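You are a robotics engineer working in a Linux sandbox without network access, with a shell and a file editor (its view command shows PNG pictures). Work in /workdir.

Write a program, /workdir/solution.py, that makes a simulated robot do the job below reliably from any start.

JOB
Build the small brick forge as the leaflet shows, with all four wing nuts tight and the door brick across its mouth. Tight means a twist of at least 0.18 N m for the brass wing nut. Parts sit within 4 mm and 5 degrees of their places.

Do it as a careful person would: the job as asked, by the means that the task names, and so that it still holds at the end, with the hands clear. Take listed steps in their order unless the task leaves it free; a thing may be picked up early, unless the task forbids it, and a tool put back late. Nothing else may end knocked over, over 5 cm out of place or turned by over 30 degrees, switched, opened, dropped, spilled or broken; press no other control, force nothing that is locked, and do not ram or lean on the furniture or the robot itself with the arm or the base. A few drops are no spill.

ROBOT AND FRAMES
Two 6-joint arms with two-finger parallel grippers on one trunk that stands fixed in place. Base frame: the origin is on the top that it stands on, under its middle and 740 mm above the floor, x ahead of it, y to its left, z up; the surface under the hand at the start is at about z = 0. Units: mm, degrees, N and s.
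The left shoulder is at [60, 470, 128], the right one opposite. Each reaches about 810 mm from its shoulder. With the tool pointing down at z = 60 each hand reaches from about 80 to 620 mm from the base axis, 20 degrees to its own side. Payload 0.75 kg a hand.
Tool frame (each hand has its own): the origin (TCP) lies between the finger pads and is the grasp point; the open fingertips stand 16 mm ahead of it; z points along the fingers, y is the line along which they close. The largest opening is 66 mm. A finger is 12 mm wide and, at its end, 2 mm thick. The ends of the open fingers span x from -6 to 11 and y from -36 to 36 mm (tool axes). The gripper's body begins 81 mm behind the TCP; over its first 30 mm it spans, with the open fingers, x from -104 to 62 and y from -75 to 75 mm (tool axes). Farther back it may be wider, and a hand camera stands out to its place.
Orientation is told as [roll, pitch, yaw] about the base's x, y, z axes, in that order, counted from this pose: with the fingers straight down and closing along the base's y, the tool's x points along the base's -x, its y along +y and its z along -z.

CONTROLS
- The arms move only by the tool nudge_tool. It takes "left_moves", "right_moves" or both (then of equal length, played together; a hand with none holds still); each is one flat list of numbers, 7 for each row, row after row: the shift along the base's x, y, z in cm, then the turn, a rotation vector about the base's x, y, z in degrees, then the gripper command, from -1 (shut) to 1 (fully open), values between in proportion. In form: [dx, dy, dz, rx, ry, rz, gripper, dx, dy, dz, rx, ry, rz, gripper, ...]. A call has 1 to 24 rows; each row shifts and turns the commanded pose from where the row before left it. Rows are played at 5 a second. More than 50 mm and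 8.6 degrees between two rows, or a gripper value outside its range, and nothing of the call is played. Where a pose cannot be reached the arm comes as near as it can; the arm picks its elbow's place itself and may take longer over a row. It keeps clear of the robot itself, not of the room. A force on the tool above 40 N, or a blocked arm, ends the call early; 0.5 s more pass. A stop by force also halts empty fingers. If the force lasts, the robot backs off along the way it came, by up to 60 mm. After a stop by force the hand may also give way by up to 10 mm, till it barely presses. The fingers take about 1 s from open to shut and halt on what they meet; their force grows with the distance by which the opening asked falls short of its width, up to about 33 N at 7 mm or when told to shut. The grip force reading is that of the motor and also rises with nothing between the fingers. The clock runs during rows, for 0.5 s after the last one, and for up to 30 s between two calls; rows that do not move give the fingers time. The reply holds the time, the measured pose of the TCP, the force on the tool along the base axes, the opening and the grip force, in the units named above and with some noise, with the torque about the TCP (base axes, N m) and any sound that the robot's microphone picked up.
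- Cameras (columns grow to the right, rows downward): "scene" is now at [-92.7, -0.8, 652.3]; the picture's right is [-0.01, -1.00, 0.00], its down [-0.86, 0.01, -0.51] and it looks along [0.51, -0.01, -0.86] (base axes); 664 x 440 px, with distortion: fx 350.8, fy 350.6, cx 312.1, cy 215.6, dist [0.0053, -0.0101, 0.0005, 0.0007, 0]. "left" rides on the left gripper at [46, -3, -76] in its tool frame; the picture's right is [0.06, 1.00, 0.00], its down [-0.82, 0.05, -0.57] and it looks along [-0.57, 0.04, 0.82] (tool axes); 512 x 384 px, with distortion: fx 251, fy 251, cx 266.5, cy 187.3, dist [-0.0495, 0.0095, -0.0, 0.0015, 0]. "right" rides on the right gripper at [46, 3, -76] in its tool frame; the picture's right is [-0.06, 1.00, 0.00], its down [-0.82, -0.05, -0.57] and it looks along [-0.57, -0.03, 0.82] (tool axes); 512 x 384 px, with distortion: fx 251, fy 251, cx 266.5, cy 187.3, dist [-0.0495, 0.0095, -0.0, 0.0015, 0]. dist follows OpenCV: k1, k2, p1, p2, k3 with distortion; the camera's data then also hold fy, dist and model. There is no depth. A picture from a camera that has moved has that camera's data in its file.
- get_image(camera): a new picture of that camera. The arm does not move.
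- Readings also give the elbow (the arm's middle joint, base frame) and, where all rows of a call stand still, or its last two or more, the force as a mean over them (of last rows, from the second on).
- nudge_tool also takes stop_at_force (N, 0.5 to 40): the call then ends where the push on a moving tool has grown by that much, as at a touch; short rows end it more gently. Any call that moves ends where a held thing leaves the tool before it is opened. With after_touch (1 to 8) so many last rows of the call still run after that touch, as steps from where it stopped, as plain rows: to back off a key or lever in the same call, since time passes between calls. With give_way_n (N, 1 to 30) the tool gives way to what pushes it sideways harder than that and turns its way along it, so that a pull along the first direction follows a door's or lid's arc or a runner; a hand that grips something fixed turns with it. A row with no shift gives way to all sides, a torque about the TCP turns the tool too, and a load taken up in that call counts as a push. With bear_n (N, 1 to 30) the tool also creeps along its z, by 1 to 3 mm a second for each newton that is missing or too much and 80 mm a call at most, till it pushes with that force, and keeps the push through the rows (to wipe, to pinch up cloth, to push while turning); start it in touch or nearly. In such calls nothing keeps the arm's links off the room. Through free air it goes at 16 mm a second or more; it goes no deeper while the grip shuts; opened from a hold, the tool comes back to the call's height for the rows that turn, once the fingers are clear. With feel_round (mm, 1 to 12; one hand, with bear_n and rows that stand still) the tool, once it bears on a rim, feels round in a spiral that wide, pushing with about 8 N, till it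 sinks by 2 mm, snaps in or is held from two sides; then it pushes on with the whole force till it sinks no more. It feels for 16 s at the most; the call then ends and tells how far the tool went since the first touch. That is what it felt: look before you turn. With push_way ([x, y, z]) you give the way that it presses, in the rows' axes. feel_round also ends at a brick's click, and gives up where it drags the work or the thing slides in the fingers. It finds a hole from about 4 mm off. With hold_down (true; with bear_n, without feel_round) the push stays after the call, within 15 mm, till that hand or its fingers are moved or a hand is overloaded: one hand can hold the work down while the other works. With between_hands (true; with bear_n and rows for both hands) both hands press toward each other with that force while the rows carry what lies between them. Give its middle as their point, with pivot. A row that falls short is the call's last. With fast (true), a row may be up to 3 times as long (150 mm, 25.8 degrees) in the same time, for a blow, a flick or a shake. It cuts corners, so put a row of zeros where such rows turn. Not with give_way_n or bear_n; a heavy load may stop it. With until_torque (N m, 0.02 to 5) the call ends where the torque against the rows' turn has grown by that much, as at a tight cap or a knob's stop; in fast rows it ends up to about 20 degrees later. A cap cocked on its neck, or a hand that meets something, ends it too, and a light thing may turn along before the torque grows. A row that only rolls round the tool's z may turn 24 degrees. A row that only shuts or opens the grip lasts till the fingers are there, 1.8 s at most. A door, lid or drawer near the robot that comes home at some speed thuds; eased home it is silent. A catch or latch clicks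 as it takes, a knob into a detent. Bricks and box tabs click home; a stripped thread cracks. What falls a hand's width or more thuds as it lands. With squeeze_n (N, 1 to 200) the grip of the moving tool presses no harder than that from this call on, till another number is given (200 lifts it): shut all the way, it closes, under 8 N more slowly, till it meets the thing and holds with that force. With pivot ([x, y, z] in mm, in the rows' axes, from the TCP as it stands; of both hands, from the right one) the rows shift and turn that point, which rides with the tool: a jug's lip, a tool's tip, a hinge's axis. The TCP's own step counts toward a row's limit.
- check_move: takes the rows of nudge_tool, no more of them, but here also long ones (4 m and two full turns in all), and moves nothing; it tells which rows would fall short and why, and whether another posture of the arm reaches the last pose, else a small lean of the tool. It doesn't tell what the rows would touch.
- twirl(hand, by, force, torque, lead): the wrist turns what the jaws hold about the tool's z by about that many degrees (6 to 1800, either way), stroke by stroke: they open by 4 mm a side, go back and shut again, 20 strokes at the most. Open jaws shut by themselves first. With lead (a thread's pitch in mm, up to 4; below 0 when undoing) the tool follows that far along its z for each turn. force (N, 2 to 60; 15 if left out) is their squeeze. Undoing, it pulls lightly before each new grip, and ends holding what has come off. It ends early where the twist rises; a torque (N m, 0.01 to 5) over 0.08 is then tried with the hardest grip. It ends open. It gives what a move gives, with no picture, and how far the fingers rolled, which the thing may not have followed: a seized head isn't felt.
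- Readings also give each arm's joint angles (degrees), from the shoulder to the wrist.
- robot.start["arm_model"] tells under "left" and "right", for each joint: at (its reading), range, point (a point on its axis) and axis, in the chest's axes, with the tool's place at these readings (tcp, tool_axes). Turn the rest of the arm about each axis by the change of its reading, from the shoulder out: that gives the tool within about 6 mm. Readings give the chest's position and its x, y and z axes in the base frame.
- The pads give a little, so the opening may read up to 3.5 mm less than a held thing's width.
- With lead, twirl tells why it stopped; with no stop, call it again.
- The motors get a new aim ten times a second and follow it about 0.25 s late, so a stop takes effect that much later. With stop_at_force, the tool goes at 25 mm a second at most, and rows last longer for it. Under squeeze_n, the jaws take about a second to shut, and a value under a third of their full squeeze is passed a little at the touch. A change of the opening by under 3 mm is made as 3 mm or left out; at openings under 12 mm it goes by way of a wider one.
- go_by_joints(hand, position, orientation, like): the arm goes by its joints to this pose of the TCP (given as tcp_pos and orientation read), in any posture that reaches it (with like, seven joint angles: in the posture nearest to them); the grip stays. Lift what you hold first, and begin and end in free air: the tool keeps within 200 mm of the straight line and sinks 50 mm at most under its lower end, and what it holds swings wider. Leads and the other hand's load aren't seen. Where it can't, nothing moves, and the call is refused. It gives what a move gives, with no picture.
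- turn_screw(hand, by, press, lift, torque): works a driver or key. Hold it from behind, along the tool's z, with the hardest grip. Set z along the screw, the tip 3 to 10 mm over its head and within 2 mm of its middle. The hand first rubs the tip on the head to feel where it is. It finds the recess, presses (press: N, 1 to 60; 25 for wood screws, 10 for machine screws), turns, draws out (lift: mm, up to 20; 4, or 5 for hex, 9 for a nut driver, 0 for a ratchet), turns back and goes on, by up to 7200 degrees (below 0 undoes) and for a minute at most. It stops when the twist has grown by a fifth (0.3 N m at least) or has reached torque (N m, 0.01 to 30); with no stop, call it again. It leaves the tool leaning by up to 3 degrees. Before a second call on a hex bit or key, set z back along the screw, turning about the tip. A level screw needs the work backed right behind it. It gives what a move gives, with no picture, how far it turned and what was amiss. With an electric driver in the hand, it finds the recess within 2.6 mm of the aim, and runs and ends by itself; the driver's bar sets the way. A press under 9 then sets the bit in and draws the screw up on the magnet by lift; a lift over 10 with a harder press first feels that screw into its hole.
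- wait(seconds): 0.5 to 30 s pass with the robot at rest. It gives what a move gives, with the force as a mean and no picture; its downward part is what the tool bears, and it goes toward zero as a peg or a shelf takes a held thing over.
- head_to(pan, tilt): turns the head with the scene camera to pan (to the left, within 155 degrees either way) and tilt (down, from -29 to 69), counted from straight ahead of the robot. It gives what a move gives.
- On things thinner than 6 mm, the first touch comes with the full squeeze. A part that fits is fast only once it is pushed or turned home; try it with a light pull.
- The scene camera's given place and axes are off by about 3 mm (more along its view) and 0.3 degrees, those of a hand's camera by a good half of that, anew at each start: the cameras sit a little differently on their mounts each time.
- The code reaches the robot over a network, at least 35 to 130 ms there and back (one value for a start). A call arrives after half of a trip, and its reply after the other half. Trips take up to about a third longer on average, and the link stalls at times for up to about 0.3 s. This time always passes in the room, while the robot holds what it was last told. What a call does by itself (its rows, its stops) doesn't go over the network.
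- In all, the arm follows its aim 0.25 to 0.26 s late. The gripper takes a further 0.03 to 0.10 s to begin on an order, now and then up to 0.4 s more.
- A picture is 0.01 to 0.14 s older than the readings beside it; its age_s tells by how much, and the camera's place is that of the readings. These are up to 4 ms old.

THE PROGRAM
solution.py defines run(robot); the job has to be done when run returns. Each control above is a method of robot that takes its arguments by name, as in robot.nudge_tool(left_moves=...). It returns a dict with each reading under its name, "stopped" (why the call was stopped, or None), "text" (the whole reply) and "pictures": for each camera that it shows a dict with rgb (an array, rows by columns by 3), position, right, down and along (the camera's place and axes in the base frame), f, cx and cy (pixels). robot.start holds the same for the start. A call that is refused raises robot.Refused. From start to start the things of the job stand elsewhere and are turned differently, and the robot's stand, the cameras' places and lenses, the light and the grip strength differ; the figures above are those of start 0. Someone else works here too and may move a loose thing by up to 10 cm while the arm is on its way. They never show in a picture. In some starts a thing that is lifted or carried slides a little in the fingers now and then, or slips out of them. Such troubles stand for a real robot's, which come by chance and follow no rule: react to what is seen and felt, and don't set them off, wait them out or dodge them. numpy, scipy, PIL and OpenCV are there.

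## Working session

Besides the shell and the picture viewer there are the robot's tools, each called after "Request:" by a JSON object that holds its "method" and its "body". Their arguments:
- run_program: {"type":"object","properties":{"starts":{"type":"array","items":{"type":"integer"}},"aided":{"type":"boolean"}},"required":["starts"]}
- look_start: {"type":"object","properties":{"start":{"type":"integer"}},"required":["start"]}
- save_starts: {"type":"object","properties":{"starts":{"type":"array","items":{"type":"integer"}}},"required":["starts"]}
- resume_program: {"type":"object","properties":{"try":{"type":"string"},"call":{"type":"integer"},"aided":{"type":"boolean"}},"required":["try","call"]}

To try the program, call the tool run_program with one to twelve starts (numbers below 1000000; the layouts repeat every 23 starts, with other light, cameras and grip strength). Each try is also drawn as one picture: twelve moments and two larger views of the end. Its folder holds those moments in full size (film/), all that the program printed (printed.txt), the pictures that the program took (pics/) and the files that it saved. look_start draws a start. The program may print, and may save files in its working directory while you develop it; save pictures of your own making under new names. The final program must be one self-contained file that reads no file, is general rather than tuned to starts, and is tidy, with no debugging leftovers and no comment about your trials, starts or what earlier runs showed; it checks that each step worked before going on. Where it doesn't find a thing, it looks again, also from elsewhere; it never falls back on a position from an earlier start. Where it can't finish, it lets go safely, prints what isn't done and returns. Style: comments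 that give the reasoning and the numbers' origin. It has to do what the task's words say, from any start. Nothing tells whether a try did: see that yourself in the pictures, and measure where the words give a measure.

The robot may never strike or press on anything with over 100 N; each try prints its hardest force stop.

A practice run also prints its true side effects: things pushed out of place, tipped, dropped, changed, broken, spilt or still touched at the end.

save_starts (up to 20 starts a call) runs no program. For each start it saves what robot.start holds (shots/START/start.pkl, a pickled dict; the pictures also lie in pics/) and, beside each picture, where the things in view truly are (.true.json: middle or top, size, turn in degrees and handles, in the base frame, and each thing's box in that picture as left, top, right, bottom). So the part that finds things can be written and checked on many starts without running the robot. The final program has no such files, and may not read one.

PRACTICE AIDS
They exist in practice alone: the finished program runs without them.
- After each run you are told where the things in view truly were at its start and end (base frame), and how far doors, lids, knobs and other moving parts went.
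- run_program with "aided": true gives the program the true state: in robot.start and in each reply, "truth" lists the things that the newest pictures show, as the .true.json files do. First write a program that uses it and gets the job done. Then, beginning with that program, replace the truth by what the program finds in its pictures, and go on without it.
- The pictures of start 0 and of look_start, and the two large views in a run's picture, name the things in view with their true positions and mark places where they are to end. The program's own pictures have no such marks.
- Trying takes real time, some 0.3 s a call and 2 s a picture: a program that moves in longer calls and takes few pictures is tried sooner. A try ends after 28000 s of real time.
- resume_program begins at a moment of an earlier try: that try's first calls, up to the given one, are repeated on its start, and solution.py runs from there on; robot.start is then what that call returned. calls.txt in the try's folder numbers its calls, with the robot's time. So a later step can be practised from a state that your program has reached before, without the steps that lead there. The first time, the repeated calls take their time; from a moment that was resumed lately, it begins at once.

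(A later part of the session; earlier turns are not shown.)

View /workdir/tmp/a.png

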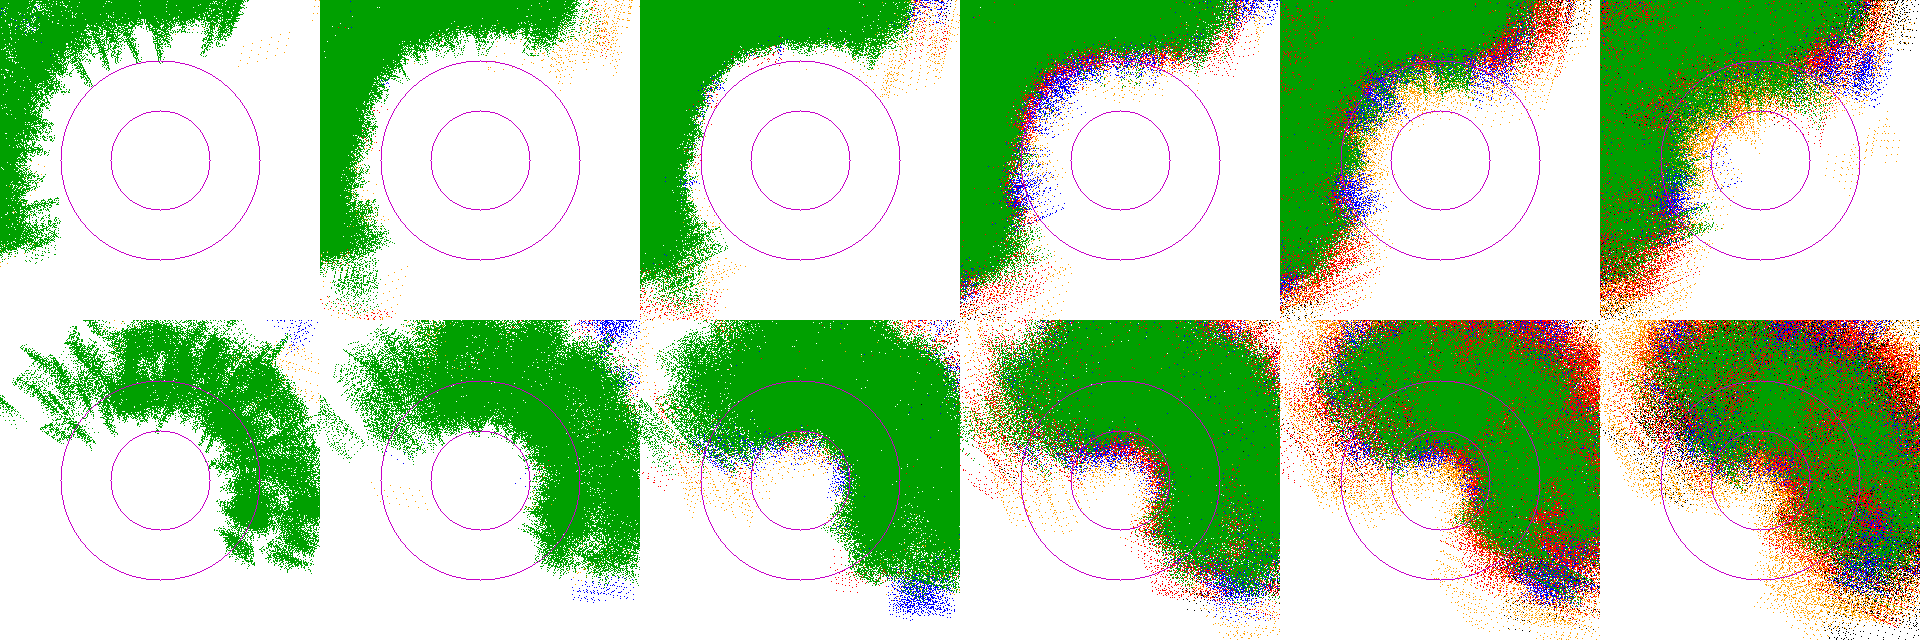

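```bash
cd /workdir; wc -l src/*; cat src/00_head.py src/10_geometry.py src/20_parts.py
```

```text
    12 src/00_head.py
   213 src/10_geometry.py
    84 src/20_parts.py
   130 src/30_picture.py
   299 src/40_arm.py
   395 src/50_world.py
   405 src/60_plan.py
   192 src/70_job.py
   286 src/75_hands.py
   176 src/80_steps.py
  2192 total
import collections
import functools
import itertools
import math
import types

import cv2
import numpy as np
from numpy.linalg import norm
from scipy.linalg import block_diag
from scipy.spatial.transform import Rotation

# ---------------------------------------------------------------------------
# Geometry. A pose is a 4x4 matrix; a twist is [shift (mm), rotation vector (rad)].
# ---------------------------------------------------------------------------

X, Y, Z = np.eye(3)
DEG = math.pi / 180


def rot(vec):
    return cv2.Rodrigues(np.asarray(vec, float))[0]


def rotvec(R):
    return Rotation.from_matrix(R).as_rotvec()


def pose(p=(0, 0, 0), R=None):
    T = np.eye(4)
    T[:3, 3] = p
    if R is not None:
        T[:3, :3] = R
    return T


def turn(axis, degrees):
    return pose(R=rot(np.asarray(axis, float) * degrees * DEG))


def flat(x, y, z, yaw):
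    """The pose of a level thing at (x, y, z), turned by yaw degrees."""
    return pose((x, y, z)) @ turn(Z, yaw)


def raised(T, height):
    return pose(Z * height) @ T


def about(T, degrees):
    """A turn about the upright line through a pose."""
    return pose(T[:3, 3]) @ turn(Z, degrees) @ pose(-T[:3, 3])


def inv(T):
    return pose(-T[:3, :3].T @ T[:3, 3], T[:3, :3].T)


def move(T, P):
    return np.asarray(P, float) @ T[:3, :3].T + T[:3, 3]


def move_many(poses, P):
    return P @ np.swapaxes(poses[..., :3, :3], -1, -2) + poses[..., None, :3, 3]


def twisted(T, twist):
    """T shifted, and turned about its own origin, in the axes of its parent frame."""
    return pose(T[:3, 3] + twist[:3], rot(twist[3:]) @ T[:3, :3])


def twist_between(A, B):
    return np.r_[B[:3, 3] - A[:3, 3], rotvec(B[:3, :3] @ A[:3, :3].T)]


def gap(A, B):
    """The distance (mm) and the angle (degrees) between two poses."""
    t = twist_between(A, B)
    return norm(t[:3]), norm(t[3:]) / DEG


def heading_of(v):
    return math.atan2(v[1], v[0]) / DEG


def yaw_of(T):
    return heading_of(T[:3, 0])


def tilt_of(T):
    return math.acos(min(1.0, max(-1.0, T[2, 2]))) / DEG


def unit(v):
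    return v / np.maximum(norm(v, axis=-1, keepdims=True), 1e-12)


def skew(v):
    return np.array([[0, -v[2], v[1]], [v[2], 0, -v[0]], [-v[1], v[0], 0]])


def lever(centre, R=np.eye(3)):
    """Turns a twist about a centre, in the axes R, into one about the origin."""
    return np.block([[R, skew(centre) @ R], [0 * R, R]])


def twisted_many(T, twists):
    poses = np.tile(T, (len(twists), 1, 1))
    poses[:, :3, :3] = Rotation.from_rotvec(twists[:, 3:]).as_matrix() @ T[:3, :3]
    poses[:, :3, 3] += twists[:, :3]
    return poses


def spread(mm, degrees):
    """The covariance of a twist; each of the two is one standard deviation or three."""
    return np.diag(np.r_[np.broadcast_to(mm, 3), np.broadcast_to(degrees, 3) * DEG] ** 2)


class Solid:
    """A convex body between two polygons with the same number of corners."""

    def __init__(self, lower, upper, step=5.0):
        lower, upper = np.asarray(lower, float), np.asarray(upper, float)
        n = len(lower)
        self.corners = np.vstack([lower, upper])
        self.middle = self.corners.mean(0)
        after = np.roll(np.arange(n), -1)
        sides = np.cross(lower[after] - lower, upper - lower)
        caps = [np.cross(c[1] - c[0], c[2] - c[1]) for c in (lower, upper)]
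        normals = unit(np.vstack([sides, caps]))
        on_face = np.vstack([lower, lower[:1], upper[:1]])
        self.normals = normals * np.sign(((on_face - self.middle) * normals).sum(1))[:, None]
        self.offsets = (self.normals * on_face).sum(1)
        # Points along the edges, each with its direction and the normals of the two faces.
        self.edges = []
        for i in range(n):
            for a, b, other in ((lower[i], lower[after[i]], n), (upper[i], upper[after[i]], n + 1),
                                (lower[i], upper[i], (i - 1) % n)):
                count = max(1, round(norm(b - a) / step))
                for s in (np.arange(count) + 0.5) / count:
                    self.edges.append([a + s * (b - a), unit(b - a), self.normals[i], self.normals[other]])

    def hides(self, eye, P, slack):
        """Which of the points lie more than slack behind where their line of sight enters the body."""
        ray = P - eye
        length = norm(ray, axis=1)
        along = ray @ self.normals.T / length[:, None]
        room = self.offsets - 0.05 - self.normals @ eye
        reach = room / np.where(np.abs(along) < 1e-9, 1e-9, along)
        enter = np.where(along < 0, reach, 0).max(1)
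        leave = np.where(along >= 0, reach, np.inf).min(1)
        return (enter < leave) & (enter < length - slack)


def box(xs, ys, zs, step=5.0):
    ring = [(xs[0], ys[0]), (xs[1], ys[0]), (xs[1], ys[1]), (xs[0], ys[1])]
    return Solid([(*c, zs[0]) for c in ring], [(*c, zs[1]) for c in ring], step)


def block(length, width, height):
    return box((-length / 2, length / 2), (-width / 2, width / 2), (-height / 2, height / 2))


def shifted(solid, T, step=5.0):
    return Solid(*np.split(move(T, solid.corners), 2), step)


def cone(x, y, zs, radii, step=5.0, sides=16):
    angles = np.arange(sides) * 2 * math.pi / sides
    # The polygon is widened to the mean width of the circle that it stands for.
    wide = math.pi / sides / math.sin(math.pi / sides)
    rings = [np.c_[x + wide * r * np.cos(angles), y + wide * r * np.sin(angles), np.full(sides, z)]
             for z, r in zip(zs, radii)]
    return Solid(*rings, step)


class Shape:
    """What a camera sees of a thing: convex solids, and the rims of holes (x, y, z, radius, side).
    At the heights in seams two solids join smoothly, without an edge."""

    def __init__(self, solids, holes=(), seams=()):
        self.solids = solids
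        rows = [edge for solid in solids for edge in solid.edges]
        on_solids = len(rows)
        for x, y, z, radius, side in holes:
            for a in np.arange(16) * math.pi / 8:
                out = np.array([math.cos(a), math.sin(a), 0])
                rows.append([np.array([x, y, z]) + radius * out, np.cross(Z, out), side * Z, side * Z])
        self.rim = np.arange(len(rows)) >= on_solids
        self.points, self.tangents, self.face_a, self.face_b = np.array(rows).transpose(1, 0, 2)
        self.face_a[np.isin(self.points[:, 2], seams)] = self.face_b[np.isin(self.points[:, 2], seams)] = 0
        # Faces less than 30 degrees apart stand for a round surface: it shows only as an outline.
        self.round = ((self.face_a * self.face_b).sum(1) > math.cos(30 * DEG)) & ~self.rim
        self.corners = np.vstack([s.corners for s in solids])
        self.low, self.high = self.corners.min(0), self.corners.max(0)
        self.middle = (self.low + self.high) / 2
        self.radius = norm(self.corners - self.middle, axis=1).max()
        self.skin = np.vstack([self.corners, self.points[~self.rim]])
        self.normals = np.vstack([s.normals for s in solids])
        self.offsets = np.concatenate([s.offsets for s in solids])
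        self.firsts = np.cumsum([0] + [len(s.offsets) for s in solids[:-1]])

    def facing(self, eye, rows=slice(None)):
        """Which edge points show from an eye (or from each of several eyes)."""
        sight = unit(eye[..., None, :] - self.points[rows])
        a, b = (sight * self.face_a[rows]).sum(-1), (sight * self.face_b[rows]).sum(-1)
        return np.where(self.round[rows], (a > 0) != (b > 0), np.maximum(a, b) > 0.03)

    def distance(self, P):
        """A lower bound on the distance of points from the shape; below 0 inside it."""
        return np.maximum.reduceat(P @ self.normals.T - self.offsets, self.firsts, axis=1).min(1)


def clearance(a, A, b, B, enough):
    """The room between two shapes at the poses A and B; only values under enough are exact."""
    room = norm(move(A, a.middle) - move(B, b.middle)) - a.radius - b.radius
    if room >= enough:
        return room
    room = enough
    for one, other, T in ((a, b, inv(B) @ A), (b, a, inv(A) @ B)):
        P = move(T, one.skin)
        P = P[((P > other.low - enough) & (P < other.high + enough)).all(1)]
        if len(P):
            room = min(room, other.distance(P).min())
    return room
# ---------------------------------------------------------------------------
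# The parts and their places. Sizes (mm) are measured on the parts, places on the leaflet.
# The forge's frame lies on the table midway between the four rods; x runs from mouth to back.
# ---------------------------------------------------------------------------

FLOOR, ROD_TOP, STRAP_TOP = 38.0, 148.0, 139.0
RODS = [(x, y) for x in (51.0, -51.0) for y in (59.0, -59.0)]


class Kind:
    """A sort of thing: its shape, the colour of its first solid, and the ways it can lie on the table."""

    def __init__(self, name, count, colour, shape, rests, same=()):
        self.name, self.count, self.colour, self.shape = name, count, colour, shape
        self.rests = rests
        self.upright = rests[0]  # how it is put down for another grip
        self.righted = None  # let go from here, it drops from its side onto its foot
        self.same = [np.eye(4), *same]  # turns that leave it looking and working the same
        first = shape.solids[0]
        picks = first.corners[:: max(1, len(first.corners) // 8)]
        self.core = np.vstack([first.middle + s * (picks - first.middle) for s in (0.35, 0.75)])
        self.marks = []  # further colours that it is known by, each with the points that have it
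        self.beyond = np.zeros((0, 3))  # points just past its ends, where its colour must have stopped


def brick(name, count, size, holes=(), bore=0.0, colour="grey"):
    rims = [(x, 0, side * size[2] / 2, bore / 2, side) for x in holes for side in (1, -1)]
    rests = [pose((0, 0, size[2] / 2)), pose((0, 0, size[1] / 2)) @ turn(X, 90)]
    kind = Kind(name, count, colour, Shape([block(*size)], rims), rests, [turn(axis, 180) for axis in (Z, X, Y)])
    tilt = math.atan2(size[1], size[2]) - 12 * DEG  # 12 degrees past its balance
    kind.righted = pose(Z * (1 + (size[1] * math.sin(tilt) + size[2] * math.cos(tilt)) / 2), rot(X * tilt))
    kind.beyond = np.array([(side * (size[0] / 2 + 0.55 * size[2] + 5), y, 0) for side in (1, -1) for y in (-6, 6)])
    return kind


def wing(side):
    outline = [(5.6, 2.5), (11.6, 4.1), (15.9, 9.9), (16.5, 14.6), (14, 17.6), (10, 16.3), (5.4, 7.2)]
    return Solid(*[[(side * x, y, z) for x, z in outline] for y in (-1.6, 1.6)], step=2.0)


BASE = Kind("base", 1, "red", Shape(
    [box((-115, 84), (-85, 85), (18.5, FLOOR)), box((-135.5, 91.5), (-95, 95), (14, 18.5)),
     box((-119, -115), (-85, 85), (18.5, 46))] + [cone(x, y, (FLOOR, ROD_TOP), (3, 3), 6) for x, y in RODS]),
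    [np.eye(4)])
WALL = brick("wall brick", 4, (152, 36, 32), (51, -51), 8)
SHORT = brick("short brick", 2, (78, 36, 32))
ROOF = brick("roof brick", 2, (154, 50, 32), (59, -59), 8)
SOCKET = brick("burner brick", 1, (154, 48, 56), (0,), 23.4)
STRAP = brick("strap", 2, (150, 25, 5), (59, -59), 7.5, "dark")
STRAP.rests = [pose((0, 0, 14.5)), pose((0, 0, 2.5))]  # on the rack's bars, or on the table
STRAP.upright, STRAP.righted = STRAP.rests[1], None
DOOR = Kind("door brick", 1, "red", Shape(
    [box((-55, 55), (-16, 16), (0, 50)), cone(0, 0, (50, 61), (4, 4)), cone(0, 0, (61, 73), (9.4, 9.4))]),
    [np.eye(4), pose((0, 30, 16)) @ turn(X, 90)], [turn(Z, 180)])
COLLAR = 50.0  # the underside of the burner's collar, from its foot
BURNER = Kind("burner", 1, "grey", Shape(
    [cone(0, 0, zs, radii, sides=24) for zs, radii in (
        ((0, COLLAR), (10.5, 10.5)), ((COLLAR, 57.5), (17.5, 17.5)), ((57.5, 99.5), (10.5, 10.5)), ((99.5, 115.5), (10.5, 19)),
        ((115.5, 127), (19, 19)), ((127, 135), (6, 6)), ((135, 147), (3.7, 3.7)))], seams=(0.0, 99.5, 115.5)),
    [np.eye(4), pose((0, 73, 16.5)) @ turn(X, 88.7)])
BURNER.core = np.array([(0, 0, z) for z in (54, 65, 80, 95, 105)] + [(x, y, 118) for x in (-9, 9) for y in (-9, 9)])
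# Standing, its steel mirrors the table; then the brass nipple gives it away.
BURNER.marks = [("brass", np.array([(0, 0, z) for z in (131, 135, 139, 143)]))]
# A wing nut lies on its wings and the rim of its boss, or stands on its boss.
NUT_LYING, NUT_STANDING = pose((0, 7, 8.3)) @ turn(X, 112), np.eye(4)
NUT = Kind("wing nut", 4, "brass", Shape([cone(0, 0, (0, 8.5), (7, 5.9), 9), wing(1), wing(-1)],
                                         [(0, 0, 0, 3.6, -1), (0, 0, 8.5, 3.15, 1)]),
           [NUT_LYING, NUT_STANDING], [turn(Z, 180)])
NUT.upright, NUT.righted = NUT_STANDING, pose((0, 0, 3.2)) @ turn(X, 20)
NUT.core = np.array([(side * x, 0, z) for side in (1, -1) for x, z in ((4, 2), (4, 6), (8, 7), (11, 9), (12, 14), (14, 12))])
# Things that only have to be avoided: the leaflet, which leans back, and the burner's wooden holder.
LEAFLET = Kind("leaflet", 1, "grey", Shape([shifted(box((0, 3), (-210, 210), (0, 300)), pose((0, 0, 6)) @ turn(Y, 30), 15)]), [np.eye(4)])
HOLDER = Kind("holder", 1, "wood", Shape([box((-35, 35), (-35, 35), (0, 45))], [(0, 0, 45, 12, 1)]), [np.eye(4)])
KINDS = [BASE, LEAFLET, HOLDER, WALL, SHORT, ROOF, STRAP, NUT, SOCKET, BURNER, DOOR]

# The leaflet's steps 2 to 11, each part with its pose in the forge's frame.
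STEPS = (
    [(WALL, flat(0, y, 54, 0)) for y in (59, -59)] + [(SHORT, flat(58, 0, 54, 90))]
    + [(WALL, flat(0, y, 86, 0)) for y in (59, -59)] + [(SHORT, flat(58, 0, 86, 90))]
    + [(ROOF, flat(x, 0, 118, 90)) for x in (51, -51)]
    + [(STRAP, flat(x, 0, 136.5, 90)) for x in (51, -51)]
    + [(NUT, flat(x, y, STRAP_TOP, 0)) for x, y in RODS]
    + [(SOCKET, flat(0, 0, 130, 90)), (BURNER, flat(0, 0, 158 - COLLAR, 0)), (DOOR, flat(-95, 0, FLOOR, 90))]
)
```

```bash
cd /workdir; cat src/40_arm.py
```

```text
# ---------------------------------------------------------------------------
# An arm: its chain, its errors, its bulk, and moving it in spite of the joints' friction.
# Joint angles are in degrees and turn the same way for both arms.
# ---------------------------------------------------------------------------

# Link sizes as arm_model gives them.
UPPER_ARM, FOREARM, HAND = np.array([59.55, 0, 300.0]), 300.0, 199.7
# The joints' ranges less some room for corrections. The elbow is straight at 11.2 degrees; the
# wrist stays bent one way, so that each pose has one posture and no path meets a singularity.
LOW = np.array([-150, -95, 19, -165, 18, -168.0])
HIGH = np.array([150, 67, 168, 165, 122, 168.0])
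# A joint stops within about this of where its friction should stop it.
SCATTER = np.array([0.06, 0.18, 0.12, 0.06, 0.07, 0.07])
OPEN = 66.0
TIPS = 16 * Z  # the point between the fingertips, in the tool's frame
UNTURNED = np.diag([-1.0, 1, -1])  # the tool's axes at orientation [0, 0, 0]
# The two edges of a finger that outline it for the hand's camera, from its pad, in the tool's axes.
FINGER_EDGES = (((-0.06, -0.75, 16.27), (-28.12, 6.71, -65.53)), ((7.1, 2.65, 20.24), (17.44, 24.49, -31.09)))


def chain(q):
    """The tool's pose from the shoulder, and each joint's axis and a point on it."""
    a = np.asarray(q) * DEG
    turret = rot(Z * a[0])
    elbow = turret @ rot(Y * a[1]) @ UPPER_ARM
    forearm = turret @ rot(Y * (a[1] + a[2] - math.pi / 2))
    wrist = elbow + FOREARM * forearm[:, 0]
    fork = forearm @ rot(X * a[3]) @ rot(Y * a[4])
    tool = pose(wrist + HAND * fork[:, 0], fork @ rot(X * a[5]) @ rot(Y * math.pi / 2))
    axes = np.array([Z, turret[:, 1], turret[:, 1], forearm[:, 0], fork[:, 1], fork[:, 0]])
    return tool, axes, np.array([0 * Z, 0 * Z, elbow, wrist, wrist, wrist])


def aim_for(q, ways=0):
    """The aims that just move the joints on from q in these ways (1, -1, or 0 to rest). Weight pulls
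    a joint off its aim, and friction holds it within a band; at the shoulder both grow with the reach."""
    out = norm(chain(q)[2][3, :2]) / 500
    return q + [0, -1.1 * out, -0.45, 0, 0, 0] + ways * np.array([0.17, 0.35 + 0.45 * out, 0.42, 0.15, 0.24, 0.2])


def solve_chain(T):
    """The angles that bring the tool to a pose given from the shoulder; a straight arm if it is too far."""
    wrist = T[:3, 3] - HAND * T[:3, 2]
    upper, crook = norm(UPPER_ARM), math.atan2(UPPER_ARM[0], UPPER_ARM[2])
    bend = math.acos(min(1, max(-1, (wrist @ wrist - upper ** 2 - FOREARM ** 2) / (2 * upper * FOREARM))))
    swing = math.atan2(wrist[1], wrist[0])
    lean = (math.atan2(math.hypot(wrist[0], wrist[1]), wrist[2]) - crook
            - math.atan2(FOREARM * math.sin(bend), upper + FOREARM * math.cos(bend)))
    M = (rot(Z * swing) @ rot(Y * (lean + bend + crook - math.pi / 2))).T @ T[:3, :3] @ rot(-Y * math.pi / 2)
    return np.array([swing, lean, bend + crook, math.atan2(M[1, 0], -M[2, 0]),
                     math.acos(min(1, max(-1, M[0, 0]))), math.atan2(M[0, 1], M[0, 2])]) / DEG


@functools.lru_cache(None)
def gripper(width):
    """The rail, racks, camera, bracket, motor and fingers in the tool's frame, measured on pictures of a hand."""
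    bracket = [[(x, -y, front), (x, y, front), (x, y, back), (x, -y, back)]
               for x, y, front, back in ((-32, 76, -81, -112), (-110, 29, -100, -150))]
    solids = [box((-32, 32), (-76, 76), (-112, -81), 9), box((-18, 18), (-32, 32), (-81, -72), 9),
              box((32, 63), (-20, 20), (-110, -76), 9), Solid(*bracket, 10), box((-36, 36), (-46, 46), (-190, -112), 15)]
    for s in (1, -1):
        def ring(x, y, z):
            return [(a * x, s * (width / 2 + b), z) for a, b in ((-1, y[0]), (1, y[0]), (1, y[1]), (-1, y[1]))]
        solids += [Solid(ring(6, (0, 2.5), 16), ring(30, (3, 26), -52)), Solid(ring(30, (3, 26), -52), ring(30, (3, 36), -81), 9)]
    return Shape(solids)


def finger_outlines(width):
    """Convex clouds, in the tool's frame, that cover what the hand's camera sees of the fingers."""
    blade = [(6.7, -0.7, 16.8), (-4.5, -0.7, 16), (6.7, 2.5, 16.8), (12.5, 4, -31), (13.5, 27, -33), (-30, 5, -54), (-30, 40, -60)]
    knuckle = [(x, y, z) for x, z in ((17, -40), (28, -48), (28, -60), (18, -62)) for y in (4, 19)]
    root = [(x, y, z) for x, z in ((19, -58), (-30, -54), (-30, -72), (19, -70)) for y in (4.5, 28)]
    return [(np.array(cloud) + Y * width / 2) * [1, s, 1] for cloud in (blade, knuckle, root) for s in (1, -1)]


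def find_mount(picture, mount, width, random):
    """Where a hand's camera truly sits, from the outline of its own fingers, and how much of that outline fits."""
    sides = [(np.array(edge) + Y * width / 2) * [1, s, 1] for edge in FINGER_EDGES for s in (1, -1)]
    edges = types.SimpleNamespace(points=np.vstack([a + np.linspace(0.05, 0.85, 20)[:, None] * (b - a) for a, b in sides]),
                                  tangents=np.repeat([unit(b - a) for a, b in sides], 20, axis=0))
    for mm, blur in ((2.2, 6), (0.8, 3), (0.4, 1.5)):
        mounts = twisted_many(mount, random.normal(size=(2000, 6)) * [mm, mm, mm, 0, 0, 0])
        pixels, normals, _ = picture.outline(edges, np.linalg.inv(mounts), slice(None))
        mount = mounts[picture.edge_support(pixels, normals, blur).mean(1).argmax()]
    for reach in (3, 2, 1.5):
        pixels, normals, Q = picture.outline(edges, inv(mount), slice(None))
        offsets, strengths = picture.find_edges(pixels, normals, reach)
        weights = np.clip((strengths - 0.15) / 0.4, 0, 1) / (1 + (offsets / (0.25 * reach)) ** 2) ** 2
        A = -np.einsum("ni,nij->nj", normals, picture.slopes(Q)) @ mount[:3, :3].T
        mount = pose(np.linalg.solve(A.T @ (A * weights[:, None]) + np.eye(3), A.T @ (weights * offsets))) @ mount
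    return mount, np.sort((weights > 0.2).reshape(4, -1).mean(1))[1]


class Trouble(Exception):
    """A step did not come off as planned."""


class Missing(Trouble):
    """A part is nowhere to be seen."""


class Arm:
    ERRORS = 18  # joint offsets, the shoulder's twist, and a twist of the tool that fades as the arm moves on

    def __init__(self, robot, side):
        self.robot, self.side = robot, side
        self.shoulder = np.array([60.0, 470.0 if side == "left" else -470.0, 128.0])
        self.offsets, self.mounting, self.drift = np.zeros(6), np.zeros(6), np.zeros(6)
        self.at = None  # where these errors lie in the world's state
        self.read(robot.start)
        self.forget_aim()
        self.opening = OPEN
        self.load, self.grip = None, None

    def forget_aim(self):
        """Rows only shift the robot's commanded pose, which is never told. It is guessed, as joint angles."""
        self.aim, self.aim_spread = aim_for(self.q), np.diag((4 * SCATTER) ** 2)

    def read(self, reply):
        R = Rotation.from_euler("xyz", reply[self.side + "_orientation"], degrees=True).as_matrix()
        self.told = pose(reply[self.side + "_tcp_pos"], R @ UNTURNED)
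        self.q = solve_chain(pose(-self.shoulder) @ self.told)
        self.width = reply[self.side + "_width"]
        self.reply = reply

    def root(self):
        return twisted(pose(self.shoulder), self.mounting)

    def tool_at(self, q):
        """Where the tool truly is when the joints read q."""
        return twisted(self.root() @ chain(q + self.offsets)[0], self.drift)

    @property
    def T(self):
        return self.tool_at(self.q)

    def angles_for(self, T):
        return solve_chain(inv(self.root()) @ twisted(T, -self.drift)) - self.offsets

    def reach(self, T):
        """The readings at which the tool is truly at T, or None where it cannot get there."""
        q = self.angles_for(T)
        return q if (q > LOW).all() and (q < HIGH).all() and q[2] + self.offsets[2] > LOW[2] - 4 else None

    def joint_twists(self, q):
        """The tool's twist about the origin for one degree of each joint."""
        _, axes, points = chain(q + self.offsets)
        root = self.root()
        axes = axes @ root[:3, :3].T
        return np.vstack([np.cross(move(root, points), axes).T, axes.T]) * DEG

    def slopes(self, size):
        J = np.zeros((6, size))
        J[:, self.at] = np.hstack([self.joint_twists(self.q), lever(self.shoulder), lever(self.T[:3, 3])])
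        return J

    def correct(self, step):
        self.offsets, self.mounting, self.drift = np.split(np.r_[self.offsets, self.mounting, self.drift] + step, 3)

    def balls(self, q):
        """The middles of balls of 45 mm radius that cover the upper arm, forearm and wrist."""
        tool, _, points = chain(q)
        elbow, wrist = points[2], points[3]
        return self.shoulder + np.vstack([np.linspace(0.4 * elbow, elbow, 4), np.linspace(elbow, wrist, 8)[1:],
                                          wrist + 45 * tool[:3, 2]])

    def call(self, name, **arguments):
        reply = getattr(self.robot, name)(**arguments)
        self.read(reply)
        return reply

    def play(self, aims, pace=40.0, rests=1, **options):
        """Takes the joints' aim through a list of angles, at most pace mm a row. Returns why it stopped early."""
        rows, here = [], self.aim
        for aim in aims:
            far, angle = np.max([gap(chain(here + (aim - here) * s)[0], chain(here + (aim - here) * (s + 0.1))[0])
                                 for s in (0, 0.45, 0.9)], 0) * 10
            rolling = np.abs(aim - here)[:5].max() < 1e-6
            count = max(1, math.ceil(far / pace), math.ceil(angle / (min(20, pace / 2) if rolling else min(7.8, pace / 3))))
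            poses = [chain(q)[0] for q in np.linspace(here, aim, count + 1)]
            rows += [twist_between(a, b) / [10, 10, 10, DEG, DEG, DEG] for a, b in zip(poses, poses[1:])]
            here = aim
        # Each row is carried out with an error of about 0.5 mm, which stays in the commanded pose.
        wander = np.linalg.inv(lever(-self.tool_at(here)[:3, 3]) @ self.joint_twists(np.maximum(here, LOW - 3)))
        self.aim, self.aim_spread = here, self.aim_spread + len(rows) * wander @ spread(0.5, 0.06) @ wander.T
        rows += [np.zeros(6)] * rests
        for first in range(0, len(rows), 24):
            moves = [float(v) for row in rows[first:first + 24] for v in (*row, 2 * self.opening / OPEN - 1)]
            reply = self.call("nudge_tool", **{self.side + "_moves": moves}, **options)
            if reply["stopped"] or "out of reach" in reply["text"]:
                self.forget_aim()  # the robot goes on from about where the arm is
                return reply["stopped"] or "out of reach"
        return None

    def follow(self, path, pace=40.0, free=True):
        """Leads the joints along a list of angles, each with its aim ahead by its friction."""
        aims, ways = [], np.zeros(6)
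        for last, q in zip([self.q, *path], path):
            before, ways = ways, np.clip((q - last) / 0.04, -1, 1)
            if pace < 20 and np.abs(aim_for(q, ways) - aim_for(q, before)).max() > 0.2:
                aims.append(aim_for(last, ways))
            aims.append(aim_for(q, ways))
        stopped = self.play(aims, pace)
        if stopped:
            raise Trouble(f"the {self.side} arm was stopped: {stopped}")
        if free:
            self.learn_aim(self.q - last, ways, len(path) == 1)

    def learn_aim(self, step, ways, single):
        """A joint that has moved has its aim at the edge of its band; one that stuck has it inside."""
        moved = (np.abs(step) > 0.12) & (single | (step * ways > 0))
        inside = np.clip(self.aim, aim_for(self.q, -0.7), aim_for(self.q, 0.7))
        stuck = ~moved & (np.abs(ways) == 1) & single
        off = np.where(moved, aim_for(self.q, np.sign(step)), inside) - self.aim
        H, S = np.eye(6)[moved | stuck], self.aim_spread
        gain = S @ H.T @ np.linalg.inv(H @ (S + np.diag(0.5 * SCATTER ** 2)) @ H.T)
        self.aim, self.aim_spread = self.aim + gain @ H @ off, S - gain @ H @ S + np.diag(0.3 * SCATTER ** 2)

    def miss(self, goal, point=(0, 0, 0)):
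        """The twist from the tool to a goal, told at a point of the tool's frame."""
        return twist_between(self.T @ pose(point), goal @ pose(point))

    def settle(self, goal, slack, point=(0, 0, 0), tries=8):
        """Brings the tool to a pose. slack is the miss that is just allowed at the point, for each
        part of a twist (mm, degrees). Returns the miss as a multiple of the slack."""
        weights = 1 / (np.asarray(slack, float) * [1, 1, 1, DEG, DEG, DEG])
        for attempt in range(tries + 1):
            miss = weights * self.miss(goal, point)
            # Friction alone reads up to 9 N upward; more than 16 means that the hand rests on something.
            if np.abs(miss).max() < 1 or attempt == tries or self.reply[self.side + "_contact_force"][2] > 16:
                return np.abs(miss).max()
            J = weights[:, None] * lever(-move(self.T, point)) @ self.joint_twists(self.q)
            # Each joint that is moved adds its own scatter, so only those are moved that earn it.
            best, step = np.inf, None
            for chosen in itertools.islice(itertools.product((False, True), repeat=6), 1, None):
                chosen = np.array(chosen)
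                part = np.linalg.lstsq(J[:, chosen], miss, rcond=None)[0]
                cost = ((miss - J[:, chosen] @ part) ** 2).sum() + ((J * SCATTER)[:, chosen] ** 2).sum() + (part ** 2).sum() / 50
                if cost < best:
                    best, step = cost, np.zeros(6)
                    step[chosen] = part
            self.follow([self.q + step])

    def line(self, goal, step=12.0):
        """The angles along a straight line from the tool to a pose."""
        here = self.T
        twist = twist_between(here, goal)
        count = max(1, math.ceil(max(norm(twist[:3]), 200 * norm(twist[3:])) / step))
        return [self.angles_for(twisted(here, twist * (i + 1) / count)) for i in range(count)]

    def arc(self, centre, goal):
        """The angles along a way to a pose that swings round the upright line through a centre."""
        angle = twist_between(self.T, goal)[5] / DEG
        rest = twist_between(self.T, about(centre, -angle) @ goal)
        shares = np.linspace(0, 1, 2 + int(abs(angle) / 10))[1:]
        return [self.angles_for(about(centre, angle * s) @ twisted(self.T, rest * s)) for s in shares]

    def dipped(self, q, depth):
        """The angles after the tool has sunk by a depth with the shoulder's pitch alone. The other
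        joints then stay held by their friction, so this short move adds no sideways scatter."""
        twist = lever(-self.tool_at(q)[:3, 3]) @ self.joint_twists(q)[:, 1]
        return q - np.eye(6)[1] * depth / twist[2]

    def short_of(self, T, depth):
        """The pose from which a dip by this depth ends at T."""
        return self.tool_at(self.dipped(self.angles_for(T), -depth))

    def dip(self, depth, pace=9.0, free=False):
        self.follow([self.dipped(self.q, depth)], pace, free)

    def roll(self, angle, **options):
        """Turns the last joint alone to an angle. Returns why it stopped early."""
        return self.play([np.r_[self.aim[:5], angle]], **options)

    def set_aim(self, aim):
        """Goes to an aim that is told outright, which clears what the rows' errors have added up to."""
        T = pose(self.shoulder) @ chain(aim)[0]
        mirror = [-1, 1, 1, -1, 1, -1] if self.side == "left" else 1
        try:
            stopped = self.call("go_by_joints", hand=self.side, position=T[:3, 3].tolist(), like=np.insert(aim * mirror, 2, 0).tolist(),
                                orientation=Rotation.from_matrix(T[:3, :3] @ UNTURNED).as_euler("xyz", degrees=True).tolist())["stopped"]
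            self.forget_aim()
            self.aim = self.aim if stopped else aim
        except self.robot.Refused:
            stopped = self.play([np.r_[aim[:5], self.aim[5]], aim])
        if stopped:
            raise Trouble(f"the {self.side} arm was stopped: {stopped}")

    @property
    def twist(self):
        """The torque (N m) with which the hand turns something clockwise."""
        return -self.told[:3, 2] @ self.reply[self.side + "_wrist_torque"]

    def is_empty(self):
        return self.width < self.opening + 3

    def set_opening(self, width):
        self.opening = min(OPEN, max(0.0, width))
        self.play([], rests=2)
```

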